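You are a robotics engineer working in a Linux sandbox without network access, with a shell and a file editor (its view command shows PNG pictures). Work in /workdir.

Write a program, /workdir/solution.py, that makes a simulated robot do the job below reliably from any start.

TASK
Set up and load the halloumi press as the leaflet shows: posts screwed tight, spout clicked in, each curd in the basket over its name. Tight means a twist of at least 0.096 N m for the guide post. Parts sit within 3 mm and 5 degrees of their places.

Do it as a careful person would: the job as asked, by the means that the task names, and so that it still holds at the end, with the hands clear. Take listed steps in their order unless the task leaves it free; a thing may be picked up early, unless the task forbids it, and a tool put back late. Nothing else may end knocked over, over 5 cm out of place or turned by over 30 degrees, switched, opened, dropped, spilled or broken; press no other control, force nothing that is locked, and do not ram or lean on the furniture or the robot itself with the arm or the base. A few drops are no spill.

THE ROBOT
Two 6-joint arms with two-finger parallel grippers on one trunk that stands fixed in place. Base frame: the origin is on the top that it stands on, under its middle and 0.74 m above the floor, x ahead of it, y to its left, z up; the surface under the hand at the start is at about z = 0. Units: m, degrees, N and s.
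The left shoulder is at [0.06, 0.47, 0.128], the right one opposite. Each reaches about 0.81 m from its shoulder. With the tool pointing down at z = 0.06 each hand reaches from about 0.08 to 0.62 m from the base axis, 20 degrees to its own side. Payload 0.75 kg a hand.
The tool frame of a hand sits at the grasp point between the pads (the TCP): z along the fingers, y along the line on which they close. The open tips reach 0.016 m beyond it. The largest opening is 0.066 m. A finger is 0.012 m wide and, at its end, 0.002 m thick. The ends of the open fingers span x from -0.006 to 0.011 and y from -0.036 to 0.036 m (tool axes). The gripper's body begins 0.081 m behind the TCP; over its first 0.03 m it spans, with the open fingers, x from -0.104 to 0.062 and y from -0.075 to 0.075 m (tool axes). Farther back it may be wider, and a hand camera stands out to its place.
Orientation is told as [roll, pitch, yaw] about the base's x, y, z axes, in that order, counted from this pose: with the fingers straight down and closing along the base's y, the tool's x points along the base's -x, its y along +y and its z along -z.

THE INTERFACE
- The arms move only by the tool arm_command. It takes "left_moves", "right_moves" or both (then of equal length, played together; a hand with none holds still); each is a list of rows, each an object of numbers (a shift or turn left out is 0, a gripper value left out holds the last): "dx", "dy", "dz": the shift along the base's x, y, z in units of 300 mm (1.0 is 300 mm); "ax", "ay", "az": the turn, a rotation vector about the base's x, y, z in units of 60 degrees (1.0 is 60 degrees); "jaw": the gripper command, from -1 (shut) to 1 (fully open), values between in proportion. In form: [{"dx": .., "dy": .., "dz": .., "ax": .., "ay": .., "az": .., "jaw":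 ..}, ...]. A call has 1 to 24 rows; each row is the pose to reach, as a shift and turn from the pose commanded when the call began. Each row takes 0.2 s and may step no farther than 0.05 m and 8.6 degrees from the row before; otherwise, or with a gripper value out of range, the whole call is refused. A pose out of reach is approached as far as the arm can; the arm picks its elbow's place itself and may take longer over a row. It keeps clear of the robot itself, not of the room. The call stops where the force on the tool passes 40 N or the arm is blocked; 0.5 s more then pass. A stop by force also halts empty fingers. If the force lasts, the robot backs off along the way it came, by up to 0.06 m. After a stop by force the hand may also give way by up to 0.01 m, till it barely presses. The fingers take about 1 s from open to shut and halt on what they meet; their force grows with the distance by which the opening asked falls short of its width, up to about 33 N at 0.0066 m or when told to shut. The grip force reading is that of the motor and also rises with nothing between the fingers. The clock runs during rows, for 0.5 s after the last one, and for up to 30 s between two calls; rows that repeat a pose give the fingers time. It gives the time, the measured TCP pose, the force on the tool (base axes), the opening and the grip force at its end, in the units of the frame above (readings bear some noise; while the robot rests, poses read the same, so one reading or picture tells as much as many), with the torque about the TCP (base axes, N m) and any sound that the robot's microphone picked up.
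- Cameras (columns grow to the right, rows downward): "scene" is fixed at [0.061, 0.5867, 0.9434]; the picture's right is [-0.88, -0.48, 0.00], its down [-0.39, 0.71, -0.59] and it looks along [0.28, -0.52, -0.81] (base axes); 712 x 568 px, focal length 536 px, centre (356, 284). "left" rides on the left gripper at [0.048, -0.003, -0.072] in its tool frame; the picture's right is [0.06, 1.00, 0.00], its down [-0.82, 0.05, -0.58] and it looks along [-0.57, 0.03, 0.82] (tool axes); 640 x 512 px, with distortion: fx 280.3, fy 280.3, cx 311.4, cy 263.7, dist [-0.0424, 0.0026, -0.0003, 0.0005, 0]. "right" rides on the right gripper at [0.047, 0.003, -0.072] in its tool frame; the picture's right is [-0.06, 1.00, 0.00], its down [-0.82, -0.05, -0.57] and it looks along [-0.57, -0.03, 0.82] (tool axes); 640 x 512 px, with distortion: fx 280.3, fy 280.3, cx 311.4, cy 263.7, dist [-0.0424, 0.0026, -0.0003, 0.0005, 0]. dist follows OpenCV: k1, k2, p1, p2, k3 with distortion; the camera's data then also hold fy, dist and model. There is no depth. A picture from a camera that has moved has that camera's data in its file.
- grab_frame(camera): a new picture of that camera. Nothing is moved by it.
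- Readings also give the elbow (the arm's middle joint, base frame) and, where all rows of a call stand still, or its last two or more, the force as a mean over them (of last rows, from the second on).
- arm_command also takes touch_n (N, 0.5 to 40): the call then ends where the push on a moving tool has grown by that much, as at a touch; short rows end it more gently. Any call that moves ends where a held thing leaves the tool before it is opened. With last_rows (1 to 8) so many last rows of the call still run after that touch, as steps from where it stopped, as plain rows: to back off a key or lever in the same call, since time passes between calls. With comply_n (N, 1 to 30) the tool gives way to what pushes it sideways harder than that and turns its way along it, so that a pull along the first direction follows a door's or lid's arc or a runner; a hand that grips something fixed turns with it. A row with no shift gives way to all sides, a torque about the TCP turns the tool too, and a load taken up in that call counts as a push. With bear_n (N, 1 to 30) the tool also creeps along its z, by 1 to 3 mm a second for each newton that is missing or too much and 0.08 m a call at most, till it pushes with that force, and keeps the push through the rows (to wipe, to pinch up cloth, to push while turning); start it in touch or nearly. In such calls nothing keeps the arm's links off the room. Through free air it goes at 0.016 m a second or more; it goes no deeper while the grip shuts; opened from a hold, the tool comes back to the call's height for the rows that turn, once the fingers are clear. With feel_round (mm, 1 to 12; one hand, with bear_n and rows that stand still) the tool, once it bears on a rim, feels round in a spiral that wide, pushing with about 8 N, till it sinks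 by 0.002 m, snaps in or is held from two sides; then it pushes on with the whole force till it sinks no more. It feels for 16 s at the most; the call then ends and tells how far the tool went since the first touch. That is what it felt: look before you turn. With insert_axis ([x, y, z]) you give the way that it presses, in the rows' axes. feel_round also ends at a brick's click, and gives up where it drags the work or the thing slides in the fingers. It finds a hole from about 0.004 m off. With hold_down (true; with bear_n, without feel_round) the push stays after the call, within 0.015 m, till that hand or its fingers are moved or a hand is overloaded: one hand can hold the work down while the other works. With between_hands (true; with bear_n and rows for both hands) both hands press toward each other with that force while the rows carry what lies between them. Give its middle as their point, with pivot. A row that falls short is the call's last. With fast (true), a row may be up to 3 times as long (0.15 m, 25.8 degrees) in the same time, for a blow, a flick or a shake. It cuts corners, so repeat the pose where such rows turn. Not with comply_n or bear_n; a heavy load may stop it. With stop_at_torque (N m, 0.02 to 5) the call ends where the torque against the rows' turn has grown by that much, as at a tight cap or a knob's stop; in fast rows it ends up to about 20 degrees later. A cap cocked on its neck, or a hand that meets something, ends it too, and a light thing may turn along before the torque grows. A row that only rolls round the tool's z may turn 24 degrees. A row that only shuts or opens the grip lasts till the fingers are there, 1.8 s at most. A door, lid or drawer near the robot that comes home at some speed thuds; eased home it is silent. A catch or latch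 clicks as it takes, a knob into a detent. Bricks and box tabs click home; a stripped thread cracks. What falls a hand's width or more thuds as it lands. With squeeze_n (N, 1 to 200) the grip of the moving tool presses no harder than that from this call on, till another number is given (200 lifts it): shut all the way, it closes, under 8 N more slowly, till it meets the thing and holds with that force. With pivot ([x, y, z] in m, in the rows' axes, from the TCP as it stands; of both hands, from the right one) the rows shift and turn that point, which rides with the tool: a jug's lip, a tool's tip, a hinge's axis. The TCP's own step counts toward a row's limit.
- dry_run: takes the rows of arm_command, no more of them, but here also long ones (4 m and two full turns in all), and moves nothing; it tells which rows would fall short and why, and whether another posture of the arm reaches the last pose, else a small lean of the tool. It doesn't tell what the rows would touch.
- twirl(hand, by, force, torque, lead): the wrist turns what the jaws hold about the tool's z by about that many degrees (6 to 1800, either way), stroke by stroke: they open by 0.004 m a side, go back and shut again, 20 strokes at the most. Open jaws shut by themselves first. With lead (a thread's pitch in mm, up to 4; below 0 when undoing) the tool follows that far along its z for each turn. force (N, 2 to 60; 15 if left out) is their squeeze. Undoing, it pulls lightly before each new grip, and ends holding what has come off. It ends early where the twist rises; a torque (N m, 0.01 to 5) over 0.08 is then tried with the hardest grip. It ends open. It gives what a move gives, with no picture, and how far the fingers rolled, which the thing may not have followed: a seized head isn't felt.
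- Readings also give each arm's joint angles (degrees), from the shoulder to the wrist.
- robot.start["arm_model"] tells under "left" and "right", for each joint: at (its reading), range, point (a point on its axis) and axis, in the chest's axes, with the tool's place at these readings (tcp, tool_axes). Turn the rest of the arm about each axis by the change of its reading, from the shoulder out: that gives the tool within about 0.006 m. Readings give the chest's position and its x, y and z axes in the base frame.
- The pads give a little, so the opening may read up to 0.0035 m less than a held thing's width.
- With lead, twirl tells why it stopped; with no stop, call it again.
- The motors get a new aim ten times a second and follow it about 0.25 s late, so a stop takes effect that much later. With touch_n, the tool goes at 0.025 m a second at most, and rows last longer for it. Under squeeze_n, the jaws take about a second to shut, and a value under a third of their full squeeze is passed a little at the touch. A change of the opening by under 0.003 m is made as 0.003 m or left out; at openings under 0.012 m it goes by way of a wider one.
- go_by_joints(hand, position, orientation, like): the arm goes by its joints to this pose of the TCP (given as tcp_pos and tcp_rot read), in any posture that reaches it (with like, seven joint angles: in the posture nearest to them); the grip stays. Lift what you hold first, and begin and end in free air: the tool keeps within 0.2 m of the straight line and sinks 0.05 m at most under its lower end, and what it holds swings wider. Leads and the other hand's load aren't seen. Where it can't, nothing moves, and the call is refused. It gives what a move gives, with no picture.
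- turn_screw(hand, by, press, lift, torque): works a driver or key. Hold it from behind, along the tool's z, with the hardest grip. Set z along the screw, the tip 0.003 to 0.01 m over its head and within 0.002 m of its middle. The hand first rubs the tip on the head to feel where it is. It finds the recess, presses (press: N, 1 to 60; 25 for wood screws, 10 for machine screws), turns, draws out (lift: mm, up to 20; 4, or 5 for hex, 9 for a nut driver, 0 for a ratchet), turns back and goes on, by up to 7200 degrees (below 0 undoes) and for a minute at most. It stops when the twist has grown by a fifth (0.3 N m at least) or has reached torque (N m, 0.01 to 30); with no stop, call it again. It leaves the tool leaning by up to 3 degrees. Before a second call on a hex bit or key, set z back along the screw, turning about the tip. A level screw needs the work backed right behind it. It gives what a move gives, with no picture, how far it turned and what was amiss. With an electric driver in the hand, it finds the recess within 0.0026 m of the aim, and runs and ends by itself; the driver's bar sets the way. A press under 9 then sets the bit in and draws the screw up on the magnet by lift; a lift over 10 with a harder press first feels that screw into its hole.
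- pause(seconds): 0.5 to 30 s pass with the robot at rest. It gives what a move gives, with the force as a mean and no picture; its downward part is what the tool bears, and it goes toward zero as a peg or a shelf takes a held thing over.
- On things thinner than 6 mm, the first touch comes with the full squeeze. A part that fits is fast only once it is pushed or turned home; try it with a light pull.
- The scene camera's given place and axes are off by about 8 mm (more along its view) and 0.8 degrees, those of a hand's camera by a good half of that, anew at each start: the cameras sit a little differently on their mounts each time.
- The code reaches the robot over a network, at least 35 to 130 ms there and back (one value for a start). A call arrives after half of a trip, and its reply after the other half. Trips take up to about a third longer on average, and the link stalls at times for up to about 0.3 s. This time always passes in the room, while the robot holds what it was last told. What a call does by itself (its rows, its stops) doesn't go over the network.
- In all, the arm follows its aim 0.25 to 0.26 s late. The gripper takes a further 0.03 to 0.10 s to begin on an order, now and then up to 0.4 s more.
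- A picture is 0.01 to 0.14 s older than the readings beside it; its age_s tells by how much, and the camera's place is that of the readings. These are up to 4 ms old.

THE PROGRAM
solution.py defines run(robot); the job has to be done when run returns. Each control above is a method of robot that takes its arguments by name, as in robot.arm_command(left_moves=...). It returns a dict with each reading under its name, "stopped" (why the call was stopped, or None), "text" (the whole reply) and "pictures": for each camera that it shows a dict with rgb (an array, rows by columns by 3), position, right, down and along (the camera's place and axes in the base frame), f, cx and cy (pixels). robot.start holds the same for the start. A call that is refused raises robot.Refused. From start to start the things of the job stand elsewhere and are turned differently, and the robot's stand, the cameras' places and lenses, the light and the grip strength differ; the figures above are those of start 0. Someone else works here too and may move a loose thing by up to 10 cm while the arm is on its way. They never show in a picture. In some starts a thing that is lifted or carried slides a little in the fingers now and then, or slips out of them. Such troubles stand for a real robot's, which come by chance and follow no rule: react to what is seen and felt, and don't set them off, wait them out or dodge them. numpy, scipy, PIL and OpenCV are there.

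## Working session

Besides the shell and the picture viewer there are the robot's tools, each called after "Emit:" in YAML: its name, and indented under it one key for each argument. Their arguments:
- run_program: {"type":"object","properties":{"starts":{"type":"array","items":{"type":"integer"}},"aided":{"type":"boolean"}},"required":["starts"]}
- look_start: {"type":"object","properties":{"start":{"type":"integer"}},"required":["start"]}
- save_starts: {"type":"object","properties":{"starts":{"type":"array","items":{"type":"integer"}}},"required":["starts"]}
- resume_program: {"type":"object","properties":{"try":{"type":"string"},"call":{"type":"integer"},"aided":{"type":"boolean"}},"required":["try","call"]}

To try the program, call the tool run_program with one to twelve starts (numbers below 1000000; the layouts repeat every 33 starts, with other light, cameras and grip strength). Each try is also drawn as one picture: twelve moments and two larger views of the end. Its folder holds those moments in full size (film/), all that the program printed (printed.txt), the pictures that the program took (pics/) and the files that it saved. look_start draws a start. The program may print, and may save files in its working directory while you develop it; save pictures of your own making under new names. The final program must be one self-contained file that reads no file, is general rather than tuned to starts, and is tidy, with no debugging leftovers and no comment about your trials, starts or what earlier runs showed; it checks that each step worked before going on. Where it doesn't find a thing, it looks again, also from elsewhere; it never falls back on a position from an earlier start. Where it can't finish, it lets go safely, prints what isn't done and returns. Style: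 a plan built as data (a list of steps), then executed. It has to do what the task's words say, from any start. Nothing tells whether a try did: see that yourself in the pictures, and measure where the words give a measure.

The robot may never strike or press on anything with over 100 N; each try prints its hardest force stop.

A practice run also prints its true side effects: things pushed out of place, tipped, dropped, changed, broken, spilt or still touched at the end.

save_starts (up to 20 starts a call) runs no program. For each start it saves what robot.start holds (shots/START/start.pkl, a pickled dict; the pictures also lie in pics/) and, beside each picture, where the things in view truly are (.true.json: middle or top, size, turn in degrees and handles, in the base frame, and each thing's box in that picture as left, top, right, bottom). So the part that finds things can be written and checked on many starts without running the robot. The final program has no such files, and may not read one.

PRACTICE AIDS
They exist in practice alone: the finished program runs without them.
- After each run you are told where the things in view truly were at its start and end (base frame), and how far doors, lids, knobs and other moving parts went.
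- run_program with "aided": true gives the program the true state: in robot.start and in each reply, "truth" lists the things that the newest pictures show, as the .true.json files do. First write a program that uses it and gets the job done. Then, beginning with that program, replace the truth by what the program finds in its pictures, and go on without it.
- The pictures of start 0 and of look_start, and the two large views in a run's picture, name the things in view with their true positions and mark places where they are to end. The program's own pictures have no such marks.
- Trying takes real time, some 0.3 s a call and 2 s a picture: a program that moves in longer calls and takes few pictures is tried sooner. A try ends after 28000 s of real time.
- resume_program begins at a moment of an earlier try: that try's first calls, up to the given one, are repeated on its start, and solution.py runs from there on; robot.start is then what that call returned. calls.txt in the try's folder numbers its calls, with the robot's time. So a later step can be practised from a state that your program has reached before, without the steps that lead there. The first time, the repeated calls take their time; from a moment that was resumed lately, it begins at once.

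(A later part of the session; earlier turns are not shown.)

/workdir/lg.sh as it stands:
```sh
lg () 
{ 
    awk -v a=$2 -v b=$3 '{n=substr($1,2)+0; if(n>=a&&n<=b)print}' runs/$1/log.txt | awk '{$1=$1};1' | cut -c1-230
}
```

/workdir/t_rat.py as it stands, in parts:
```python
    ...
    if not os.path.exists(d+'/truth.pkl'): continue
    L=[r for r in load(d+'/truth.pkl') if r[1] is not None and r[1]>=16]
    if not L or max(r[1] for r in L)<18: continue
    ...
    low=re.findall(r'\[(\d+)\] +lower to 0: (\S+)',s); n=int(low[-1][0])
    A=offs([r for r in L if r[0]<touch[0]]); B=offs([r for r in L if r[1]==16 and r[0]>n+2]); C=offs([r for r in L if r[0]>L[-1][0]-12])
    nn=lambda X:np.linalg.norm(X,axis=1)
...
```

Emit:
run_program:
  starts: [397,399,402,405,408,410,413,417,420,422,425,428]
  aided: true

```text
start 397: the program ran to its end; ended at 6906 s after 2463 calls; force stops 1, the hardest at 40 N; side effects: none; picture: runs/041_start397/film.png
truly, at the start (base frame, m): draining board middle [0.437, 0.057, 0.048], turned -87.0 degrees; whey cup middle [0.283, -0.1, 0.023], turned -99.0 degrees; rush basket middle [0.342, 0.306, 0.018], turned -139.0 degrees; plain curd middle [0.278, -0.189, 0.028], turned 23.0 degrees; curd follower middle [0.273, 0.394, 0.015], turned 154.0 degrees; rush basket middle [0.556, 0.487, 0.018], turned 112.0 degrees; mint curd middle [0.109, -0.135, 0.022], turned -20.0 degrees; curd follower middle [0.191, 0.302, 0.015], turned 118.0 degrees; rush basket middle [0.459, 0.32, 0.018], turned 70.0 degrees; plain curd middle [0.551, -0.199, 0.028], turned -87.0 degrees; curd follower middle [0.247, 0.496, 0.015], turned 71.0 degrees; rush basket middle [0.54, 0.295, 0.018], turned -90.0 degrees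; chilli curd middle [0.713, -0.363, 0.022], turned -91.0 degrees; curd follower middle [0.663, 0.345, 0.015], turned 114.0 degrees; press beam middle [0.196, 0.036, 0.028], turned -93.0 degrees; press weight middle [0.274, -0.437, 0.015], turned 158.0 degrees
truly, at the end (base frame, m): draining board middle [0.462, 0.037, 0.048], turned -95.0 degrees; whey cup middle [0.396, 0.043, 0.031], turned -45.0 degrees; rush basket middle [0.509, 0.133, 0.103], turned 179.0 degrees; plain curd middle [0.509, 0.133, 0.111], turned 124.0 degrees; curd follower middle [0.505, 0.069, 0.148], turned -143.0 degrees; rush basket middle [0.504, 0.067, 0.103], turned 32.0 degrees; mint curd middle [0.505, 0.068, 0.111], turned -2.0 degrees; curd follower middle [0.51, 0.133, 0.148], turned 159.0 degrees; rush basket middle [0.5, 0.001, 0.103], turned 50.0 degrees; plain curd middle [0.502, 0.002, 0.111], turned -172.0 degrees; rush basket middle [0.529, -0.055, 0.115], turned -71.0 degrees; chilli curd middle [0.568, 0.018, 0.022], turned 82.0 degrees; curd follower middle [0.501, 0.003, 0.148], turned 106.0 degrees; press beam middle [0.354, -0.038, 0.143], turned -32.0 degrees; press weight middle [0.286, -0.006, 0.015], turned -173.0 degrees; press weight middle [0.195, -0.006, 0.015], turned 34.0 degrees
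[1498] TROUBLE step 16 the left arm was stopped: stopped in row 5 (left hand): the held thing left the tool; the commanded pose is now the measured one
[2012] TROUBLE step 12 the left arm was stopped: stopped in row 6 (left hand): the force on the tool passed its limit at 40 N (the readings are from after the stop); the commanded pose is now the measured one
[2013]   FAILED set_down the beam can't be set down
[2013]   FAILED free_hands the beam can't be set down
[2462] GIVEN UP 20 a beam isn't found

start 399: the program ran to its end; ended at 7357 s after 2558 calls; force stops 1, the hardest at 56 N; side effects: none; picture: runs/041_start399/film.png
truly, at the start (base frame, m): draining board middle [0.428, -0.093, 0.048], turned -91.0 degrees; whey cup middle [0.241, -0.146, 0.023], turned -80.0 degrees; rush basket middle [0.225, 0.245, 0.018], turned 82.0 degrees; plain curd middle [0.539, -0.564, 0.022], turned -144.0 degrees; curd follower middle [0.531, 0.339, 0.015], turned -159.0 degrees; rush basket middle [0.341, 0.203, 0.018], turned 14.0 degrees; mint curd middle [0.421, -0.589, 0.022], turned 5.0 degrees; curd follower middle [0.432, 0.159, 0.015], turned -76.0 degrees; rush basket middle [0.676, 0.175, 0.018], turned -175.0 degrees; plain curd middle [0.149, -0.239, 0.022], turned 71.0 degrees; curd follower middle [0.32, 0.307, 0.015], turned -59.0 degrees; rush basket middle [0.546, 0.189, 0.018], turned 53.0 degrees; chilli curd middle [0.403, -0.427, 0.022], turned -103.0 degrees; curd follower middle [0.428, 0.289, 0.015], turned -112.0 degrees; press beam middle [0.142, -0.011, 0.028], turned 92.0 degrees; press weight middle [0.379, -0.519, 0.015], turned 9.0 degrees
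truly, at the end (base frame, m): draining board middle [0.416, -0.148, 0.048], turned -84.0 degrees; whey cup middle [0.35, -0.155, 0.031], turned -94.0 degrees; rush basket middle [0.455, -0.11, 0.104], turned -16.0 degrees; plain curd middle [0.46, -0.177, 0.111], turned 131.0 degrees; curd follower middle [0.346, -0.023, 0.015], turned -167.0 degrees; rush basket middle [0.446, -0.044, 0.103], turned 41.0 degrees; mint curd middle [0.457, -0.112, 0.112], turned -74.0 degrees; curd follower middle [0.46, -0.175, 0.148], turned -116.0 degrees; rush basket middle [0.468, -0.241, 0.103], turned 81.0 degrees; plain curd middle [0.448, -0.044, 0.111], turned -169.0 degrees; curd follower middle [0.477, -0.239, 0.148], turned 1.0 degrees; rush basket middle [0.46, -0.176, 0.103], turned 177.0 degrees; chilli curd middle [0.467, -0.244, 0.111], turned -94.0 degrees; press beam middle [0.406, -0.142, 0.146], turned -101.0 degrees; press weight middle [0.195, -0.002, 0.015], turned 122.0 degrees; press weight middle [0.284, -0.002, 0.015], turned 136.0 degrees
[2028] TROUBLE step 12 the right arm was stopped: stopped in row 6 (right hand): the arm was blocked; the commanded pose is now the measured one
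[2555] GIVEN UP 20 a beam isn't found

start 402: the program ran to its end; ended at 5887 s after 2252 calls; force stops 0; side effects: none; picture: runs/041_start402/film.png
truly, at the start (base frame, m): draining board middle [0.42, 0.059, 0.048], turned -89.0 degrees; whey cup middle [0.329, -0.295, 0.023], turned 63.0 degrees; rush basket middle [0.466, 0.493, 0.018], turned -3.0 degrees; plain curd middle [0.339, -0.459, 0.022], turned 159.0 degrees; curd follower middle [0.319, 0.506, 0.015], turned -128.0 degrees; rush basket middle [0.31, 0.403, 0.018], turned -96.0 degrees; mint curd middle [0.219, 0.032, 0.022], turned -31.0 degrees; curd follower middle [0.168, 0.275, 0.015], turned -73.0 degrees; rush basket middle [0.248, 0.131, 0.018], turned -49.0 degrees; plain curd middle [0.47, -0.36, 0.022], turned 1.0 degrees; curd follower middle [0.389, 0.318, 0.015], turned -166.0 degrees; rush basket middle [0.631, 0.384, 0.018], turned -73.0 degrees; chilli curd middle [0.528, -0.282, 0.022], turned -42.0 degrees; curd follower middle [0.252, 0.264, 0.015], turned -162.0 degrees; press beam middle [0.109, -0.029, 0.028], turned -84.0 degrees; press weight middle [0.265, -0.053, 0.015], turned -19.0 degrees
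truly, at the end (base frame, m): draining board middle [0.421, 0.061, 0.048], turned -89.0 degrees; whey cup middle [0.356, 0.059, 0.031], turned 7.0 degrees; rush basket middle [0.46, 0.093, 0.103], turned -107.0 degrees; plain curd middle [0.462, 0.029, 0.111], turned 108.0 degrees; curd follower middle [0.459, 0.16, 0.148], turned 54.0 degrees; rush basket middle [0.46, 0.16, 0.103], turned -86.0 degrees; mint curd middle [0.46, 0.093, 0.111], turned 37.0 degrees; curd follower middle [0.463, -0.037, 0.148], turned 11.0 degrees; rush basket middle [0.463, -0.037, 0.103], turned 4.0 degrees; plain curd middle [0.46, 0.159, 0.111], turned -82.0 degrees; curd follower middle [0.46, 0.094, 0.148], turned -89.0 degrees; rush basket middle [0.462, 0.027, 0.103], turned -139.0 degrees; chilli curd middle [0.463, -0.037, 0.111], turned 42.0 degrees; curd follower middle [0.461, 0.028, 0.148], turned -71.0 degrees; press beam middle [0.462, 0.06, 0.19], turned 91.0 degrees; press weight middle [0.46, 0.126, 0.194], turned 106.0 degrees
[2249] followers 0.38 0.28 0.18 0.20
[2249] DONE

start 405: the program ran to its end; ended at 5187 s after 2050 calls; force stops 0; side effects: none; picture: runs/041_start405/film.png
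truly, at the start (base frame, m): draining board middle [0.472, -0.051, 0.048], turned -89.0 degrees; whey cup middle [0.312, -0.131, 0.023], turned -92.0 degrees; plain curd middle [0.469, -0.575, 0.022], turned -151.0 degrees; curd follower middle [0.367, 0.343, 0.015], turned 136.0 degrees; rush basket middle [0.221, 0.336, 0.018], turned 34.0 degrees; mint curd middle [0.171, -0.304, 0.022], turned -136.0 degrees; curd follower middle [0.128, 0.028, 0.015], turned -160.0 degrees; rush basket middle [0.537, 0.204, 0.018], turned -145.0 degrees; plain curd middle [0.326, -0.325, 0.028], turned -64.0 degrees; curd follower middle [0.438, 0.224, 0.015], turned 122.0 degrees; rush basket middle [0.322, 0.239, 0.018], turned -121.0 degrees; chilli curd middle [0.218, -0.422, 0.022], turned -111.0 degrees; curd follower middle [0.613, 0.335, 0.015], turned -122.0 degrees; press beam middle [0.228, -0.052, 0.028], turned -91.0 degrees; press weight middle [0.271, -0.538, 0.015], turned 158.0 degrees; press weight middle [0.673, -0.346, 0.015], turned 62.0 degrees
truly, at the end (base frame, m): draining board middle [0.473, -0.052, 0.048], turned -88.0 degrees; whey cup middle [0.408, -0.053, 0.031], turned 169.0 degrees; rush basket middle [0.51, 0.047, 0.103], turned 30.0 degrees; plain curd middle [0.509, 0.047, 0.111], turned 157.0 degrees; curd follower middle [0.516, -0.15, 0.148], turned -8.0 degrees; rush basket middle [0.515, -0.149, 0.103], turned 95.0 degrees; mint curd middle [0.511, -0.019, 0.111], turned 112.0 degrees; curd follower middle [0.509, 0.048, 0.148], turned 118.0 degrees; rush basket middle [0.514, -0.083, 0.103], turned -129.0 degrees; plain curd middle [0.514, -0.082, 0.111], turned 79.0 degrees; curd follower middle [0.514, -0.082, 0.148],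 turned 175.0 degrees; rush basket middle [0.512, -0.018, 0.103], turned 173.0 degrees; chilli curd middle [0.516, -0.149, 0.111], turned 54.0 degrees; curd follower middle [0.512, -0.018, 0.148], turned -121.0 degrees; press beam middle [0.513, -0.05, 0.19], turned -88.0 degrees; press weight middle [0.516, -0.116, 0.194], turned 174.0 degrees
[1764] TROUBLE step 12 the follower doesn't sit in its place
[2048] followers 0.45 0.48 0.67 0.28
[2048] DONE

start 408: the program ran to its end; ended at 5012 s after 1945 calls; force stops 0; side effects: none; picture: runs/041_start408/film.png
truly, at the start (base frame, m): draining board middle [0.428, -0.004, 0.048], turned -90.0 degrees; whey cup middle [0.221, -0.147, 0.023], turned -37.0 degrees; rush basket middle [0.222, 0.086, 0.018], turned -144.0 degrees; plain curd middle [0.477, -0.301, 0.022], turned 156.0 degrees; curd follower middle [0.447, 0.271, 0.015], turned 88.0 degrees; rush basket middle [0.182, 0.218, 0.018], turned 105.0 degrees; mint curd middle [0.297, -0.39, 0.022], turned -164.0 degrees; curd follower middle [0.311, 0.449, 0.015], turned -30.0 degrees; rush basket middle [0.355, 0.302, 0.018], turned 179.0 degrees; plain curd middle [0.31, -0.518, 0.022], turned -109.0 degrees; curd follower middle [0.266, 0.168, 0.015], turned 95.0 degrees; rush basket middle [0.534, 0.472, 0.018], turned -88.0 degrees; chilli curd middle [0.294, -0.317, 0.022], turned 178.0 degrees; curd follower middle [0.533, 0.384, 0.015], turned -4.0 degrees; press beam middle [0.098, -0.024, 0.028], turned 96.0 degrees; press weight middle [0.486, -0.55, 0.015], turned 48.0 degrees
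truly, at the end (base frame, m): draining board middle [0.426, -0.003, 0.048], turned -90.0 degrees; whey cup middle [0.361, -0.002, 0.031], turned 70.0 degrees; rush basket middle [0.466, -0.037, 0.103], turned -98.0 degrees; plain curd middle [0.465, 0.095, 0.111], turned 97.0 degrees; curd follower middle [0.466, 0.029, 0.148], turned 119.0 degrees; rush basket middle [0.466, -0.101, 0.103], turned 54.0 degrees; mint curd middle [0.466, 0.03, 0.111], turned 167.0 degrees; curd follower middle [0.465, -0.103, 0.148], turned -14.0 degrees; rush basket middle [0.465, 0.029, 0.103], turned 44.0 degrees; plain curd middle [0.465, -0.036, 0.111], turned -138.0 degrees; curd follower middle [0.465, -0.037, 0.148], turned 81.0 degrees; rush basket middle [0.466, 0.094, 0.103], turned -102.0 degrees; chilli curd middle [0.467, -0.102, 0.111], turned -61.0 degrees; curd follower middle [0.465, 0.097, 0.148], turned -123.0 degrees; press beam middle [0.465, -0.004, 0.19], turned 90.0 degrees; press weight middle [0.465, 0.061, 0.194], turned -124.0 degrees
[1942] followers 0.53 0.24 0.14 0.32
[1942] DONE

start 410: the program ran to its end; ended at 5388 s after 2089 calls; force stops 0; side effects: none; picture: runs/041_start410/film.png
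truly, at the start (base frame, m): draining board middle [0.427, -0.045, 0.048], turned -86.0 degrees; whey cup middle [0.229, 0.031, 0.023], turned -156.0 degrees; rush basket middle [0.324, 0.346, 0.018], turned 23.0 degrees; plain curd middle [0.715, -0.453, 0.022], turned -32.0 degrees; curd follower middle [0.146, 0.199, 0.015], turned 178.0 degrees; rush basket middle [0.269, 0.122, 0.018], turned 86.0 degrees; mint curd middle [0.318, -0.39, 0.022], turned 132.0 degrees; curd follower middle [0.36, 0.245, 0.015], turned 19.0 degrees; rush basket middle [0.487, 0.212, 0.018], turned -113.0 degrees; plain curd middle [0.642, -0.373, 0.022], turned 11.0 degrees; curd follower middle [0.62, 0.305, 0.015], turned 124.0 degrees; rush basket middle [0.639, 0.188, 0.018], turned 66.0 degrees; chilli curd middle [0.579, -0.451, 0.022], turned -52.0 degrees; curd follower middle [0.572, 0.416, 0.015], turned -90.0 degrees; press beam middle [0.118, -0.042, 0.028], turned -81.0 degrees; press weight middle [0.573, -0.575, 0.015], turned 172.0 degrees
truly, at the end (base frame, m): draining board middle [0.428, -0.044, 0.048], turned -86.0 degrees; whey cup middle [0.363, -0.048, 0.031], turned 88.0 degrees; rush basket middle [0.466, -0.008, 0.103], turned 42.0 degrees; plain curd middle [0.47, -0.073, 0.111], turned -20.0 degrees; curd follower middle [0.459, 0.058, 0.148], turned 166.0 degrees; rush basket middle [0.459, 0.056, 0.103], turned 99.0 degrees; mint curd middle [0.466, -0.007, 0.111], turned 48.0 degrees; curd follower middle [0.475, -0.14, 0.148], turned 136.0 degrees; rush basket middle [0.469, -0.073, 0.103], turned -103.0 degrees; plain curd middle [0.459, 0.056, 0.111], turned 15.0 degrees; curd follower middle [0.465, -0.008, 0.148], turned 114.0 degrees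; rush basket middle [0.475, -0.139, 0.103], turned -56.0 degrees; chilli curd middle [0.476, -0.14, 0.111], turned -17.0 degrees; curd follower middle [0.469, -0.073, 0.148], turned -56.0 degrees; press beam middle [0.468, -0.041, 0.19], turned -86.0 degrees; press weight middle [0.463, 0.025, 0.194], turned -4.0 degrees
[2085] followers 0.32 0.28 0.45 0.45
[2085] DONE

start 413: the program ran to its end; ended at 6530 s after 2309 calls; force stops 1, the hardest at 40 N; side effects: none; picture: runs/041_start413/film.png
truly, at the start (base frame, m): draining board middle [0.453, 0.047, 0.048], turned -94.0 degrees; whey cup middle [0.292, 0.045, 0.023], turned -103.0 degrees; rush basket middle [0.518, 0.389, 0.018], turned 54.0 degrees; plain curd middle [0.669, -0.328, 0.022], turned -62.0 degrees; curd follower middle [0.365, 0.421, 0.015], turned -113.0 degrees; rush basket middle [0.368, 0.33, 0.018], turned -79.0 degrees; mint curd middle [0.176, -0.124, 0.022], turned -93.0 degrees; curd follower middle [0.224, 0.477, 0.015], turned 69.0 degrees; rush basket middle [0.461, 0.282, 0.018], turned -85.0 degrees; plain curd middle [0.5, -0.316, 0.022], turned -87.0 degrees; curd follower middle [0.437, 0.416, 0.015], turned -6.0 degrees; rush basket middle [0.639, 0.376, 0.018], turned -41.0 degrees; chilli curd middle [0.215, -0.199, 0.028], turned 91.0 degrees; curd follower middle [0.4, 0.499, 0.015], turned -166.0 degrees; press beam middle [0.167, 0.169, 0.028], turned 102.0 degrees; press weight middle [0.3, -0.351, 0.015], turned 40.0 degrees
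truly, at the end (base frame, m): draining board middle [0.428, 0.072, 0.048], turned -107.0 degrees; whey cup middle [0.365, 0.092, 0.031], turned -144.0 degrees; rush basket middle [0.476, 0.092, 0.103], turned -54.0 degrees; plain curd middle [0.457, 0.029, 0.111], turned -103.0 degrees; curd follower middle [0.496, 0.153, 0.148], turned 71.0 degrees; rush basket middle [0.457, 0.029, 0.103], turned -67.0 degrees; mint curd middle [0.476, 0.092, 0.111], turned -74.0 degrees; curd follower middle [0.433, -0.034, 0.148], turned -106.0 degrees; rush basket middle [0.438, -0.034, 0.103], turned -78.0 degrees; plain curd middle [0.496, 0.153, 0.111], turned 82.0 degrees; curd follower middle [0.476, 0.091, 0.148], turned -114.0 degrees; rush basket middle [0.497, 0.153, 0.103], turned 23.0 degrees; chilli curd middle [0.437, -0.034, 0.111], turned 65.0 degrees; curd follower middle [0.459, 0.029, 0.148], turned 18.0 degrees; press beam middle [0.272, -0.031, 0.104], turned 159.0 degrees; press weight middle [0.278, -0.001, 0.015], turned -171.0 degrees
[1392] TROUBLE step 16 the left arm was stopped: stopped in row 5 (left hand): the held thing left the tool; the commanded pose is now the measured one
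[1885] TROUBLE step 15 the left arm was stopped: stopped in row 4 (left hand): the force on the tool passed its limit at 40 N (the readings are from after the stop); the commanded pose is now the measured one
[1887]   FAILED set_down the beam can't be set down
[1887]   FAILED free_hands the beam can't be set down
[2308] GIVEN UP 20 a beam isn't found

start 417: the program ran to its end; ended at 6016 s after 2163 calls; force stops 1, the hardest at 40 N; side effects: none; picture: runs/041_start417/film.png
truly, at the start (base frame, m): draining board middle [0.459, -0.028, 0.048], turned -93.0 degrees; whey cup middle [0.233, -0.38, 0.023], turned 66.0 degrees; rush basket middle [0.321, 0.243, 0.018], turned -167.0 degrees; plain curd middle [0.693, -0.316, 0.022], turned -111.0 degrees; curd follower middle [0.2, 0.257, 0.015], turned 65.0 degrees; rush basket middle [0.457, 0.271, 0.018], turned 173.0 degrees; mint curd middle [0.298, -0.511, 0.022], turned 57.0 degrees; curd follower middle [0.41, 0.396, 0.015], turned 177.0 degrees; rush basket middle [0.716, 0.305, 0.018], turned -175.0 degrees; plain curd middle [0.479, -0.402, 0.022], turned 36.0 degrees; curd follower middle [0.314, 0.338, 0.015], turned 28.0 degrees; rush basket middle [0.602, 0.281, 0.018], turned 114.0 degrees; chilli curd middle [0.109, -0.028, 0.022], turned 8.0 degrees; curd follower middle [0.59, 0.381, 0.015], turned -57.0 degrees; press beam middle [0.22, -0.05, 0.028], turned -90.0 degrees; press weight middle [0.388, -0.41, 0.015], turned 86.0 degrees
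truly, at the end (base frame, m): draining board middle [0.461, -0.026, 0.048], turned -93.0 degrees; whey cup middle [0.396, -0.024, 0.031], turned -125.0 degrees; rush basket middle [0.506, 0.07, 0.103], turned 175.0 degrees; curd follower middle [0.504, -0.128, 0.148], turned -45.0 degrees; rush basket middle [0.502, 0.005, 0.103], turned 88.0 degrees; curd follower middle [0.506, -0.059, 0.148], turned 96.0 degrees; rush basket middle [0.498, -0.127, 0.103], turned 145.0 degrees; plain curd middle [0.507, 0.07, 0.111], turned 137.0 degrees; curd follower middle [0.514, 0.004, 0.148], turned 75.0 degrees; rush basket middle [0.499, -0.061, 0.103], turned 36.0 degrees; chilli curd middle [0.5, -0.128, 0.111], turned 170.0 degrees; curd follower middle [0.52, 0.083, 0.148], turned -2.0 degrees; press beam middle [0.477, -0.026, 0.173], turned -100.0 degrees; press weight middle [0.286, -0.005, 0.015], turned -48.0 degrees; press weight middle [0.197, -0.004, 0.015], turned 64.0 degrees; whey spout middle [0.425, -0.025, 0.074], turned -93.0 degrees
[1720] TROUBLE step 12 the right arm was stopped: stopped in row 4 (right hand): the force on the tool passed its limit at 40 N (the readings are from after the stop); the commanded pose is now the measured one
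[1721]   FAILED set_down the beam can't be set down
[1721]   FAILED free_hands the beam can't be set down
[2162] GIVEN UP 20 a beam isn't found

start 420: the program ran to its end; ended at 5739 s after 2221 calls; force stops 0; side effects: none; picture: runs/041_start420/film.png
truly, at the start (base frame, m): draining board middle [0.448, 0.012, 0.048], turned -86.0 degrees; whey cup middle [0.287, 0.16, 0.023], turned 11.0 degrees; rush basket middle [0.044, 0.209, 0.018], turned -117.0 degrees; plain curd middle [0.262, -0.328, 0.026], turned -151.0 degrees; curd follower middle [0.232, 0.418, 0.015], turned -103.0 degrees; rush basket middle [0.283, 0.245, 0.018], turned 79.0 degrees; mint curd middle [0.132, -0.179, 0.022], turned -174.0 degrees; curd follower middle [0.456, 0.363, 0.015], turned 96.0 degrees; rush basket middle [0.435, 0.274, 0.018], turned -114.0 degrees; plain curd middle [0.528, -0.45, 0.022], turned -3.0 degrees; curd follower middle [0.532, 0.357, 0.015], turned -159.0 degrees; rush basket middle [0.455, 0.444, 0.018], turned 94.0 degrees; chilli curd middle [0.443, -0.418, 0.022], turned 178.0 degrees; curd follower middle [0.532, 0.244, 0.015], turned -78.0 degrees; press beam middle [0.215, 0.016, 0.028], turned -88.0 degrees; press weight middle [0.234, -0.453, 0.015], turned -21.0 degrees
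truly, at the end (base frame, m): draining board middle [0.452, 0.015, 0.048], turned -87.0 degrees; whey cup middle [0.387, 0.012, 0.031], turned 149.0 degrees; rush basket middle [0.485, 0.117, 0.103], turned 120.0 degrees; plain curd middle [0.486, 0.116, 0.111], turned -8.0 degrees; curd follower middle [0.496, -0.081, 0.148], turned -32.0 degrees; rush basket middle [0.49, 0.05, 0.103], turned -7.0 degrees; mint curd middle [0.49, 0.051, 0.111], turned 93.0 degrees; curd follower middle [0.494, -0.016, 0.148], turned -29.0 degrees; rush basket middle [0.494, -0.016, 0.103], turned -95.0 degrees; plain curd middle [0.493, -0.016, 0.111], turned -82.0 degrees; curd follower middle [0.49, 0.052, 0.148], turned 77.0 degrees; rush basket middle [0.497, -0.081, 0.103], turned -31.0 degrees; chilli curd middle [0.497, -0.081, 0.111], turned -95.0 degrees; curd follower middle [0.488, 0.116, 0.148], turned -80.0 degrees; press beam middle [0.491, 0.018, 0.19], turned -87.0 degrees; press weight middle [0.495, -0.048, 0.194], turned -56.0 degrees
[2219] followers 0.35 0.56 0.28 0.42
[2219] DONE

start 422: the program ran to its end; ended at 5306 s after 2029 calls; force stops 0; side effects: none; picture: runs/041_start422/film.png
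truly, at the start (base frame, m): draining board middle [0.421, 0.05, 0.048], turned -90.0 degrees; whey cup middle [0.26, -0.007, 0.023], turned -49.0 degrees; rush basket middle [0.417, 0.31, 0.018], turned -48.0 degrees; plain curd middle [0.248, -0.095, 0.022], turned 123.0 degrees; curd follower middle [0.294, 0.389, 0.015], turned -90.0 degrees; rush basket middle [0.526, 0.313, 0.018], turned 86.0 degrees; mint curd middle [0.509, -0.29, 0.022], turned -166.0 degrees; curd follower middle [0.244, 0.18, 0.015], turned 48.0 degrees; rush basket middle [0.182, 0.36, 0.018], turned 39.0 degrees; plain curd middle [0.442, -0.424, 0.022], turned -81.0 degrees; curd follower middle [0.419, 0.459, 0.015], turned -179.0 degrees; rush basket middle [0.328, 0.498, 0.018], turned -51.0 degrees; chilli curd middle [0.206, -0.314, 0.022], turned -12.0 degrees; curd follower middle [0.645, 0.361, 0.015], turned -132.0 degrees; press beam middle [0.117, 0.06, 0.028], turned -87.0 degrees; press weight middle [0.147, -0.204, 0.015], turned -29.0 degrees
truly, at the end (base frame, m): draining board middle [0.422, 0.051, 0.048], turned -92.0 degrees; whey cup middle [0.356, 0.052, 0.032], turned 71.0 degrees; rush basket middle [0.46, 0.017, 0.103], turned -35.0 degrees; plain curd middle [0.464, 0.15, 0.111], turned -165.0 degrees; curd follower middle [0.462, 0.083, 0.148], turned 133.0 degrees; rush basket middle [0.463, 0.083, 0.103], turned 144.0 degrees; mint curd middle [0.462, 0.082, 0.111], turned 140.0 degrees; curd follower middle [0.462, 0.018, 0.148], turned 98.0 degrees; rush basket middle [0.458, -0.049, 0.103], turned 143.0 degrees; plain curd middle [0.46, 0.019, 0.111], turned -134.0 degrees; curd follower middle [0.464, 0.15, 0.148], turned -92.0 degrees;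 rush basket middle [0.464, 0.15, 0.103], turned 126.0 degrees; chilli curd middle [0.457, -0.05, 0.111], turned -15.0 degrees; curd follower middle [0.459, -0.051, 0.148], turned -126.0 degrees; press beam middle [0.462, 0.049, 0.19], turned -92.0 degrees; press weight middle [0.464, 0.115, 0.194], turned -60.0 degrees
[2025] followers 0.36 0.21 0.77 1.90
[2025] DONE

start 425: the program ran to its end; ended at 5428 s after 2122 calls; force stops 0; side effects: none; picture: runs/041_start425/film.png
truly, at the start (base frame, m): draining board middle [0.371, 0.0, 0.048], turned -90.0 degrees; whey cup middle [0.178, -0.043, 0.023], turned -171.0 degrees; rush basket middle [0.056, 0.281, 0.018], turned 131.0 degrees; plain curd middle [0.474, -0.489, 0.022], turned -156.0 degrees; curd follower middle [0.185, 0.101, 0.015], turned 98.0 degrees; rush basket middle [0.31, 0.237, 0.018], turned 33.0 degrees; mint curd middle [0.195, -0.145, 0.022], turned 9.0 degrees; rush basket middle [0.263, 0.342, 0.018], turned 95.0 degrees; plain curd middle [0.293, -0.467, 0.022], turned 166.0 degrees; curd follower middle [0.193, 0.189, 0.015], turned -173.0 degrees; rush basket middle [0.433, 0.239, 0.018], turned 168.0 degrees; chilli curd middle [0.403, -0.373, 0.022], turned -31.0 degrees; curd follower middle [0.391, 0.364, 0.015], turned -51.0 degrees; press beam middle [0.091, -0.023, 0.028], turned 86.0 degrees; press weight middle [0.08, -0.251, 0.015], turned 174.0 degrees; press weight middle [0.29, -0.375, 0.015], turned 166.0 degrees
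truly, at the end (base frame, m): draining board middle [0.373, 0.001, 0.048], turned -91.0 degrees; whey cup middle [0.307, 0.003, 0.031], turned -135.0 degrees; rush basket middle [0.414, 0.099, 0.103], turned 55.0 degrees; plain curd middle [0.413, 0.099, 0.111], turned 15.0 degrees; curd follower middle [0.414, 0.034, 0.148], turned 156.0 degrees; rush basket middle [0.413, 0.032, 0.103], turned -36.0 degrees; mint curd middle [0.412, 0.034, 0.111], turned 15.0 degrees; curd follower middle [0.413, -0.033, 0.148], turned -30.0 degrees; rush basket middle [0.412, -0.033, 0.103], turned -19.0 degrees; plain curd middle [0.413, -0.032, 0.111], turned 156.0 degrees; curd follower middle [0.414, 0.1, 0.148], turned -144.0 degrees; rush basket middle [0.41, -0.098, 0.103], turned -178.0 degrees; chilli curd middle [0.41, -0.097, 0.111], turned 170.0 degrees; curd follower middle [0.41, -0.099, 0.148], turned -9.0 degrees; press beam middle [0.412, -0.001, 0.19], turned 89.0 degrees; press weight middle [0.411, -0.067, 0.194], turned -155.0 degrees
[1821] TROUBLE step 14 the follower doesn't sit in its place
[2118] followers 0.30 0.58 0.60 0.19
[2118] DONE

start 428: the program ran to its end; ended at 5980 s after 2087 calls; force stops 1, the hardest at 40 N; side effects: none; picture: runs/041_start428/film.png
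truly, at the start (base frame, m): draining board middle [0.38, -0.039, 0.048], turned 94.0 degrees; whey cup middle [0.146, -0.103, 0.023], turned 84.0 degrees; rush basket middle [0.123, 0.16, 0.018], turned -122.0 degrees; plain curd middle [0.609, -0.327, 0.022], turned 81.0 degrees; rush basket middle [0.316, 0.254, 0.018], turned 179.0 degrees; mint curd middle [0.36, -0.317, 0.028], turned 127.0 degrees; curd follower middle [0.35, 0.394, 0.015], turned 132.0 degrees; rush basket middle [0.408, 0.214, 0.018], turned -92.0 degrees; plain curd middle [0.603, -0.469, 0.022], turned -83.0 degrees; curd follower middle [0.51, 0.235, 0.015], turned 36.0 degrees; rush basket middle [0.656, 0.24, 0.018], turned 42.0 degrees; chilli curd middle [0.444, -0.361, 0.022], turned -10.0 degrees; curd follower middle [0.544, 0.11, 0.015], turned 90.0 degrees; press beam middle [0.22, -0.05, 0.028], turned -90.0 degrees; press weight middle [0.426, -0.539, 0.015], turned 132.0 degrees; press weight middle [0.358, -0.438, 0.015], turned 100.0 degrees
truly, at the end (base frame, m): draining board middle [0.37, -0.048, 0.048], turned 97.0 degrees; whey cup middle [0.435, -0.039, 0.031], turned 141.0 degrees; rush basket middle [0.343, -0.15, 0.103], turned 86.0 degrees; plain curd middle [0.327, -0.018, 0.111], turned 131.0 degrees; curd follower middle [0.426, -0.154, 0.015], turned 149.0 degrees; rush basket middle [0.336, -0.085, 0.103], turned 106.0 degrees; mint curd middle [0.338, -0.084, 0.111], turned 114.0 degrees; curd follower middle [0.32, 0.049, 0.148], turned -170.0 degrees; rush basket middle [0.327, -0.018, 0.103], turned 4.0 degrees; plain curd middle [0.345, -0.149, 0.111], turned -130.0 degrees; curd follower middle [0.328, -0.017, 0.148], turned 94.0 degrees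; rush basket middle [0.32, 0.047, 0.103], turned 123.0 degrees; chilli curd middle [0.32, 0.049, 0.111], turned -34.0 degrees; curd follower middle [0.348, -0.081, 0.148], turned 104.0 degrees; press beam middle [0.285, -0.063, 0.152], turned -66.0 degrees; press weight middle [0.102, -0.001, 0.015], turned 37.0 degrees
[1659] TROUBLE step 14 the left arm was stopped: stopped in row 5 (left hand): the force on the tool passed its limit at 40 N (the readings are from after the stop); the commanded pose is now the measured one
[1660]   FAILED set_down the beam can't be set down
[1660]   FAILED free_hands the beam can't be set down
[2085] GIVEN UP 20 a beam isn't found
```

```bash
cd /workdir && cp solution.py dev_041.py && cp final_039.py solution.py; . ./lg.sh; echo 397; lg 041_start397 1985 2016; echo 417; lg 041_start417 1700 1724; echo 428; lg 041_start428 1640 1662
```

```text
397
[1987] fit_in_hand weight found 0.99 moved [ 0.1 -0.2 0.2 0. -0. -0. ]
[1988] settle [ -0.6 -0.5 -11.1] -> [-1. 0.8 -0.7 -0.1 0.1 0. ] in 1
[1989] lower to 0: 0.6 lateral z rot [-0. 0. -0.2] w 48.1 f 32.9 F [ 0.9 1.3 -3.4] M [-0.11, 0.0, 0.05]
[1992] beam [479.1 60.3 189.9] left tilt 24/24 pinch [ 0. 66. 38.] cost 8.1 -> [120. -5. 0.]
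[1999] sight beam found 0.91 moved [ 1.2 -1.3 1.4 0. -0. 0.3]
[1999] merit 0.94
[2004] settle [ 1.3 -0.2 2.3] -> [-0.2 -0. 0.1 -0.1 0.1 -0. ] in 4
[2005] sight beam found 0.97 moved [-0.1 0.2 -0.2 0. -0. -0.1]
[2005] merit 0.96
[2007] settle [-0.8 0.3 -3.6] -> [ 0.3 0.4 -0.3 0. -0.3 0.1] in 1
[2008] grip w 11.2 f 33.0 F [-1.8 2.3 -0.4] M [-0.07, -0.07, 0.06]
[2010] fit_in_hand beam found 1.00 moved [ 2.3 3. 8.6 -1.9 9.4 -3. ]
[2012] BALK left stopped in row 6 (left hand): the force on the tool passed its limit at 40 N (the readings are from after the stop); the commanded pose is now the measured one q [-36.9 20.7 53.3 -2.6 92.2 5.4] tcp [452.7 164.3 27
[2012] !! stopped in row 6 (left hand): the force on the tool passed its limit at 40 N (the readings are from after the stop); the commanded pose is now the measured one
[2012] TROUBLE step 12 the left arm was stopped: stopped in row 6 (left hand): the force on the tool passed its limit at 40 N (the readings are from after the stop); the commanded pose is now the measured one
[2012] -- free_hands
[2012] -- set_down beam
[2013] BALK left stopped in row 11 (left hand): the held thing left the tool; the commanded pose is now the measured one q [-47.6 16. 68.8 -12.3 93.4 49.3] tcp [328.5 113.2 230. ] w 0.0 f 25.9 F [ 2.2 -3. 2.6] M [0.11, 0.04, 0.01]
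[2013] !! stopped in row 11 (left hand): the held thing left the tool; the commanded pose is now the measured one
[2013] FAILED set_down the beam can't be set down
[2013] FAILED free_hands the beam can't be set down
[2013] -- free_hands
[2016] -- locate_board
417
[1701] fit_in_hand weight found 0.91 moved [ 0.2 0.5 0.1 0.1 0.1 -0.1]
[1702] settle [ 0.3 -0.5 -11.3] -> [-0.5 -1.4 0.6 -0.1 0.1 -0.1] in 1
[1703] lower to 0: 0.5 lateral z rot [-0.1 0.1 0.1] w 48.6 f 32.7 F [ 1.5 3.3 -3.3] M [-0.11, 0.03, 0.0]
[1706] beam [498.6 -36.4 190.4] right tilt 24/24 pinch [ 0. -66. 38.] cost 8.3 -> [120. -5. 0.]
[1710] sight beam found 0.96 moved [-0.3 0.7 0. -0. -0. 0.3]
[1710] merit 0.93
[1711] settle [-0.2 -0.3 0.7] -> [-0.2 -0.3 0.7 -0.1 0. 0.1] in 0
[1712] sight beam found 0.98 moved [ 0.3 -0.2 0.2 0. -0. 0. ]
[1712] merit 0.94
[1715] settle [ 1.2 0.3 -1.3] -> [ 0.8 -0.3 0.2 0.2 -0.3 -0.2] in 2
[1716] grip w 11.2 f 32.8 F [-0.2 -1.3 -0.2] M [0.02, -0.03, 0.02]
[1718] fit_in_hand beam found 0.99 moved [ 1.8 -1.8 8.4 1.7 9.2 2.2]
[1720] BALK right stopped in row 4 (right hand): the force on the tool passed its limit at 40 N (the readings are from after the stop); the commanded pose is now the measured one q [42.5 31.6 38.6 0.7 91. -1.4] tcp [466.8 -93.3 26
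[1720] !! stopped in row 4 (right hand): the force on the tool passed its limit at 40 N (the readings are from after the stop); the commanded pose is now the measured one
[1720] TROUBLE step 12 the right arm was stopped: stopped in row 4 (right hand): the force on the tool passed its limit at 40 N (the readings are from after the stop); the commanded pose is now the measured one
[1720] -- free_hands
[1720] -- set_down beam
[1721] BALK right stopped in row 6 (right hand): the held thing left the tool; the commanded pose is now the measured one q [ 51.5 34. 48.7 8.4 74.2 -15.4] tcp [407. 11.7 196.1] w 0.0 f 26.3 F [2.2 3.8 2.5] M [-0.12, 0.08, 0.0]
[1721] !! stopped in row 6 (right hand): the held thing left the tool; the commanded pose is now the measured one
[1721] FAILED set_down the beam can't be set down
[1721] FAILED free_hands the beam can't be set down
[1721] -- free_hands
[1724] -- locate_board
428
[1640] settle [ 0.1 -1.5 -10.8] -> [-0.5 0.4 -0.7 0.2 0. 0.2] in 1
[1642] lower to 0: 0.6 lateral [0.1 0. ] z [-3.6] rot [ 0.3 -0.3 -0.1] w 47.9 f 32.5 F [-0.4 1.3 -1.9] M [-0.15, 0.12, -0.02]
[1645] beam [342.3 -50.1 191.4] left tilt 24/24 pinch [ 0. -66. 38.] cost 8.2 -> [540. -5. 0.]
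[1649] sight beam found 0.94 moved [-0.1 -0.3 -0.2 -0. -0. 0. ]
[1649] merit 0.95
[1652] settle [ 1.2 -0.6 1.3] -> [-0.5 -0.5 -0.3 0.2 0.3 -0.3] in 2
[1653] sight beam found 0.96 moved [ 0.1 -0.1 -0.1 0. -0. -0. ]
[1653] merit 0.90
[1654] settle [ 0.1 -0. -1.8] -> [ 0.1 -0. -1.8 0.1 -0.1 0.3] in 0
[1655] grip w 11.2 f 32.9 F [-0.7 2.6 0.6] M [0.05, -0.07, 0.0]
[1657] fit_in_hand beam found 0.97 moved [ 1. 2.2 7.3 -1.3 7.4 -2. ]
[1659] BALK left stopped in row 5 (left hand): the force on the tool passed its limit at 40 N (the readings are from after the stop); the commanded pose is now the measured one q [-70. 20.9 58.8 10.5 84.4 -26.3] tcp [269.1 1.4 252
[1659] !! stopped in row 5 (left hand): the force on the tool passed its limit at 40 N (the readings are from after the stop); the commanded pose is now the measured one
[1659] TROUBLE step 14 the left arm was stopped: stopped in row 5 (left hand): the force on the tool passed its limit at 40 N (the readings are from after the stop); the commanded pose is now the measured one
[1659] -- free_hands
[1659] -- set_down beam
[1660] BALK left stopped in row 14 (left hand): the held thing left the tool; the commanded pose is now the measured one q [-71.1 30.2 54.8 -8.4 80.8 20. ] tcp [210.7 -59.8 191.7] w 0.0 f 25.6 F [-1.4 1.6 -1.4] M [-0.05, -0.05, 0.
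[1660] !! stopped in row 14 (left hand): the held thing left the tool; the commanded pose is now the measured one
[1660] FAILED set_down the beam can't be set down
[1660] FAILED free_hands the beam can't be set down
[1660] -- free_hands
```

```bash
cd /workdir && . ./lg.sh; echo 397; lg 041_start397 1470 1502; echo 413; lg 041_start413 1365 1396; echo 399; lg 041_start399 2008 2032; echo 413b; lg 041_start413 1868 1888
```

```text
397
[1471] measure board found 0.85 moved [-0.2 -0.5 -0. -0. 0. -0.1]
[1471] measure board found 0.87 moved [-0.1 0.1 -0.1 -0. 0. -0. ]
[1471] measure board found 0.83 moved [ 0. 1. -0.4 -0. -0. 0. ]
[1471] measure follower found 0.89 moved [-0.8 0.5 0.9 -0. -0.1 -0. ]
[1471] merit 1.09
[1471] PLACE follower [-0.8 0.5 0.9 -0. -0.1 -0. ] misfit 0.44 board [480.5 60.1] 2.05
[1483] measure board found 0.85 moved [-0.3 0.7 -0.1 -0.1 -0. 0. ]
[1483] measure board found 0.86 moved [-0.2 0.2 0.5 -0. 0. 0. ]
[1483] measure board found 0.85 moved [-0.5 0.7 -0.5 -0. -0. -0.1]
[1483] measure follower found 0.90 moved [-0.3 0.3 0.8 0.1 0.1 0. ]
[1483] merit 1.06
[1483] PLACE follower [-0.3 0.3 0.8 0.1 0. 0. ] misfit 0.29 board [480.3 60.6] 2.05
[1483] beam [196. 36.7 27.5] left tilt 24/24 pinch [ 0. -66. 38.] cost 8.0 -> [480.3 60.6 162.7] final
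[1489] sight beam found 0.97 moved [ 0.1 -0.8 -0.2 0. -0. -0. ]
[1489] merit 1.03
[1491] settle [ 1.4 -0.6 0.1] -> [-0.5 -0.1 -0.8 -0. 0.5 -0.1] in 1
[1492] sight beam found 0.97 moved [ 0.2 0.1 0.1 0. -0. 0. ]
[1492] merit 0.94
[1493] settle [ 0. -0.7 -0.9] -> [ 0. -0.7 -0.9 -0.1 -0.1 -0.2] in 0
[1494] grip w 11.0 f 32.7 F [ 0.3 -1.1 -0.7] M [0.1, -0.02, -0.05]
[1496] fit_in_hand beam found 0.97 moved [ 0.4 1.2 0.4 -0.2 -0.1 0.1]
[1496] clarity 10.5
[1498] BALK left stopped in row 5 (left hand): the held thing left the tool; the commanded pose is now the measured one q [-67.2 3.2 100.6 17.5 58.5 -45.4] tcp [273.5 93.1 167.9] w 0.0 f 25.7 F [ 0.5 -1.1 1.1] M [0.06, 0.02, -0.04
[1498] !! stopped in row 5 (left hand): the held thing left the tool; the commanded pose is now the measured one
[1498] TROUBLE step 16 the left arm was stopped: stopped in row 5 (left hand): the held thing left the tool; the commanded pose is now the measured one
[1498] -- free_hands
[1501] -- locate_board
413
[1367] measure board found 0.76 moved [-0.1 -0.2 0.2 -0. 0. -0. ]
[1367] measure board found 0.91 moved [-0. 0. 0.2 0. 0. 0. ]
[1367] measure board found 0.83 moved [-0.5 -3.2 -1. 0. -0. -0.1]
[1367] measure follower found 0.86 moved [ 0.4 1.2 0.7 0. 0.2 -0. ]
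[1367] merit 0.92
[1367] PLACE follower [ 0.3 1.2 0.7 0. 0.2 -0. ] misfit 0.48 board [501.7 41. ] -5.53
[1377] measure board found 0.73 moved [-0.2 -0. -0.1 -0. 0. 0. ]
[1377] measure board found 0.92 moved [ 0.1 0.1 0.3 -0. 0. 0.1]
[1377] measure board found 0.85 moved [ 0.4 -2.5 -0.8 -0. -0. -0.1]
[1377] measure follower found 0.78 moved [-0.5 1.4 0.5 0.1 0.1 -0. ]
[1377] merit 0.87
[1377] PLACE follower [-0.6 1.3 0.5 0.1 0.2 -0. ] misfit 0.51 board [501.2 40.9] -5.52
[1377] beam [176.2 170.6 27.5] left tilt 32/32 pinch [ 0. 66. 38.] cost 8.4 -> [501.2 40.9 165.3] final
[1382] sight beam found 0.99 moved [-0.4 -0.8 5.9 -0. -0. 0.1]
[1382] merit 0.99
[1385] settle [-0.9 0.3 0.2] -> [-0.4 -0.4 -0. -0.2 -0.1 -0.2] in 2
[1386] sight beam found 0.96 moved [-0.2 -1.1 -0.6 -0. -0. -0. ]
[1386] merit 0.95
[1388] settle [-1.2 -0.8 -1.3] -> [-0.3 0. 0.4 0. -0. 0.1] in 1
[1389] grip w 11.0 f 33.4 F [-1.4 0.5 -0.3] M [-0.02, -0.1, 0.03]
[1391] fit_in_hand beam found 0.99 moved [0.6 0.3 0.3 0.1 0.3 0.2]
[1391] clarity 10.1
[1392] BALK left stopped in row 5 (left hand): the held thing left the tool; the commanded pose is now the measured one q [-88.7 -22. 142.3 37.5 54.4 -91.1] tcp [164.1 235.3 110.8] w 0.0 f 25.9 F [ 0.1 3.8 -0.1] M [-0.11, -0.04, -
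[1392] !! stopped in row 5 (left hand): the held thing left the tool; the commanded pose is now the measured one
[1392] TROUBLE step 16 the left arm was stopped: stopped in row 5 (left hand): the held thing left the tool; the commanded pose is now the measured one
[1392] -- free_hands
[1395] -- locate_board
399
[2010] beam [467.8 -99.5 190.5] right tilt 16/16 pinch [ 0. -66. 38.] cost 7.3 -> [120. -5. 0.]
[2015] sight beam found 0.96 moved [-0.1 0.2 1.3 0. 0. 0.1]
[2015] merit 0.88
[2020] settle [-1.5 -0.9 0.3] -> [-0.2 -0. 1.3 0.2 -0.2 -0.1] in 4
[2021] sight beam found 0.93 moved [ 0.4 0.1 -0.3 0. 0. 0.1]
[2021] merit 0.88
[2023] settle [-0.5 -0.3 -2.6] -> [-0.6 0. 1.3 0.4 -0.2 -0.1] in 1
[2024] grip w 11.2 f 32.7 F [-4.6 -2.5 -0.3] M [-0.07, -0.06, -0.01]
[2026] fit_in_hand beam found 0.83 moved [-0.9 -2.3 7.8 0.4 9.4 3.3]
[2028] BALK right stopped in row 6 (right hand): the arm was blocked; the commanded pose is now the measured one q [ 34.6 20.2 50.7 2.5 102.4 -9.6] tcp [ 438.9 -198.4 292.1] w 0.0 f 26.0 F [-3.3 -2.1 -1.5] M [0.07, -0.03, -0.05]
[2028] !! stopped in row 6 (right hand): the arm was blocked; the commanded pose is now the measured one
[2028] TROUBLE step 12 the right arm was stopped: stopped in row 6 (right hand): the arm was blocked; the commanded pose is now the measured one
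[2028] -- free_hands
[2031] -- locate_board
413b
[1868] beam [503. 38.9 192. ] left tilt 32/32 pinch [ 0. 66. 38.] cost 9.0 -> [120. -5. 0.]
[1875] sight beam found 0.96 moved [-0.7 2.8 0.4 -0. -0. 0.4]
[1875] merit 0.98
[1877] settle [ 1.4 -0.4 0.1] -> [-0.3 -0.1 -0.1 -0.2 0.1 -0. ] in 1
[1878] sight beam found 0.95 moved [-0.3 0.1 0.1 0. -0. -0. ]
[1878] merit 0.94
[1880] settle [-0.5 -0. -2.6] -> [ 0.9 -0.2 0.2 -0.2 -0.4 0.4] in 1
[1881] grip w 11.0 f 32.9 F [ 0.2 0.1 -0.7] M [0.09, 0.02, -0.11]
[1883] fit_in_hand beam found 0.92 moved [ 2.7 3.1 8.5 -2.2 8.8 -2.7]
[1885] BALK left stopped in row 4 (left hand): the force on the tool passed its limit at 40 N (the readings are from after the stop); the commanded pose is now the measured one q [-36.2 23.1 57.9 -9.7 75.8 17. ] tcp [482.2 120.8 2
[1885] !! stopped in row 4 (left hand): the force on the tool passed its limit at 40 N (the readings are from after the stop); the commanded pose is now the measured one
[1885] TROUBLE step 15 the left arm was stopped: stopped in row 4 (left hand): the force on the tool passed its limit at 40 N (the readings are from after the stop); the commanded pose is now the measured one
[1885] -- free_hands
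[1885] -- set_down beam
[1887] BALK left stopped in row 16 (left hand): the held thing left the tool; the commanded pose is now the measured one q [-43.9 11.9 105. -41.7 70.4 106.6] tcp [249.9 113.6 122.1] w 0.0 f 25.3 F [-0.9 -0.3 -0.2] M [-0.06, -0.05,
[1887] !! stopped in row 16 (left hand): the held thing left the tool; the commanded pose is now the measured one
[1887] FAILED set_down the beam can't be set down
[1887] FAILED free_hands the beam can't be set down
[1887] -- free_hands
```

```bash
cd /workdir && ls -l --time-style=full-iso runs/041_start*/survey.pkl runs/041_start*/film.png | awk '{print $7,$9}' | cut -c1-8,19- | paste - - | head -12; sed -e "s/r\[1\]>=16\]/16<=r[1]<=19]/" -e "s/lower to 0/lower to 4/" -e "s/A=offs(\[r for r in L if r\[0\]<touch\[0\]\])/A=offs([r for r in L if r[0]<touch[0]-1])/" -e "s/C=offs(\[r for r in L if r\[0\]>L\[-1\]\[0\]-12\])/C=offs([r for r in L if r[1]==19])/" t_rat.py > t_rat2.py && python3 t_rat2.py 'runs/041_*' | cut -c1-200; for d in runs/041_*; do echo $d $(awk '/=== STEP 16/,/=== STEP 19/' $d/log.txt | grep "PLACE beam\|PLACE weight" | sed 's/.*misfit \([0-9.inf]*\).*/\1/' | tr '\n' ' '); done
```

```text
00:00:00 runs/041_start397/film.png	06:57:21 runs/041_start397/survey.pkl
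00:00:00 runs/041_start399/film.png	06:57:38 runs/041_start399/survey.pkl
00:00:00 runs/041_start402/film.png	06:56:46 runs/041_start402/survey.pkl
00:00:00 runs/041_start405/film.png	06:57:57 runs/041_start405/survey.pkl
00:00:00 runs/041_start408/film.png	06:57:37 runs/041_start408/survey.pkl
00:00:00 runs/041_start410/film.png	06:56:41 runs/041_start410/survey.pkl
00:00:00 runs/041_start413/film.png	06:57:39 runs/041_start413/survey.pkl
00:00:00 runs/041_start417/film.png	06:57:43 runs/041_start417/survey.pkl
00:00:00 runs/041_start420/film.png	06:56:45 runs/041_start420/survey.pkl
00:00:00 runs/041_start422/film.png	06:56:48 runs/041_start422/survey.pkl
00:00:00 runs/041_start425/film.png	06:57:49 runs/041_start425/survey.pkl
00:00:00 runs/041_start428/film.png	06:57:55 runs/041_start428/survey.pkl
041_start397 max off before 1.2 after 1.2 end 1.3 | moved by beam 0.0 by weights 2.2 | contact calls 0 ends ['3.5'] pinch ('24/24', '[  0. -66.  38.]')
041_start399 max off before 0.8 after 0.8 end 1.7 | moved by beam 0.0 by weights 1.4 | contact calls 0 ends ['3.3'] pinch ('16/16', '[ 0. 20. 12.]')
041_start402 max off before 1.0 after 2.4 end 2.4 | moved by beam 2.2 by weights 1.0 | contact calls 1 ends ['3.2'] pinch ('32/32', '[  0. -66.  38.]')
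041_start405 max off before 1.8 after 1.8 end 1.8 | moved by beam 1.0 by weights 0.0 | contact calls 1 ends ['1.6'] pinch ('32/32', '[ 0. 66. 38.]')
041_start408 max off before 1.2 after 1.2 end 1.4 | moved by beam 0.0 by weights 0.9 | contact calls 0 ends ['2.7'] pinch ('32/32', '[  0. -66.  38.]')
041_start410 max off before 1.4 after 1.4 end 1.4 | moved by beam 0.0 by weights 1.0 | contact calls 0 ends ['3.5'] pinch ('24/24', '[  0. -66.  38.]')
041_start413 max off before 2.1 after 2.1 end 1.5 | moved by beam 0.0 by weights 1.4 | contact calls 0 ends ['2.8'] pinch ('32/32', '[ 0. 66. 38.]')
041_start417 max off before 1.4 after 1.4 end 1.4 | moved by beam 0.0 by weights 1.4 | contact calls 0 ends ['4.4'] pinch ('32/32', '[  0. -66.  38.]')
041_start420 max off before 1.3 after 1.3 end 1.9 | moved by beam 0.0 by weights 1.1 | contact calls 0 ends ['4.6'] pinch ('32/32', '[ 0. 66. 38.]')
041_start422 max off before 1.4 after 1.4 end 2.4 | moved by beam 0.0 by weights 1.5 | contact calls 0 ends ['3.8'] pinch ('24/24', '[ 0. 66. 38.]')
041_start425 max off before 2.0 after 2.0 end 1.6 | moved by beam 0.0 by weights 1.4 | contact calls 0 ends ['3.1'] pinch ('24/24', '[ 0. 66. 38.]')
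041_start428 max off before 1.8 after 1.8 end 2.7 | moved by beam 0.0 by weights 1.4 | contact calls 0 ends ['3.9'] pinch ('8/8', '[  0. -66.  38.]')
mean [1.46 1.57 1.8  0.27 1.24] max [2.1 2.4 2.7 2.2 2.2] 12
runs/041_start397 0.27 0.22 0.30 0.31 0.10
runs/041_start399 0.13 0.21 0.36 0.28 0.45
runs/041_start402 0.38 0.31 0.46 0.27 0.31
runs/041_start405 0.25 0.26 0.25 0.19 0.17
runs/041_start408 0.42 0.51 0.76 0.64 0.56
runs/041_start410 0.14 0.18 0.17 0.10 0.20
runs/041_start413 0.52 0.55 0.24 0.08 0.17
runs/041_start417 0.60 0.58 0.42 0.45 0.49
runs/041_start420 0.40 0.42 0.43 0.36 0.33
runs/041_start422 0.33 0.35 0.31 0.29 0.36
runs/041_start425 0.19 0.13 0.45 0.24 0.42
runs/041_start428 0.13 0.21 0.19 0.24 0.54
```

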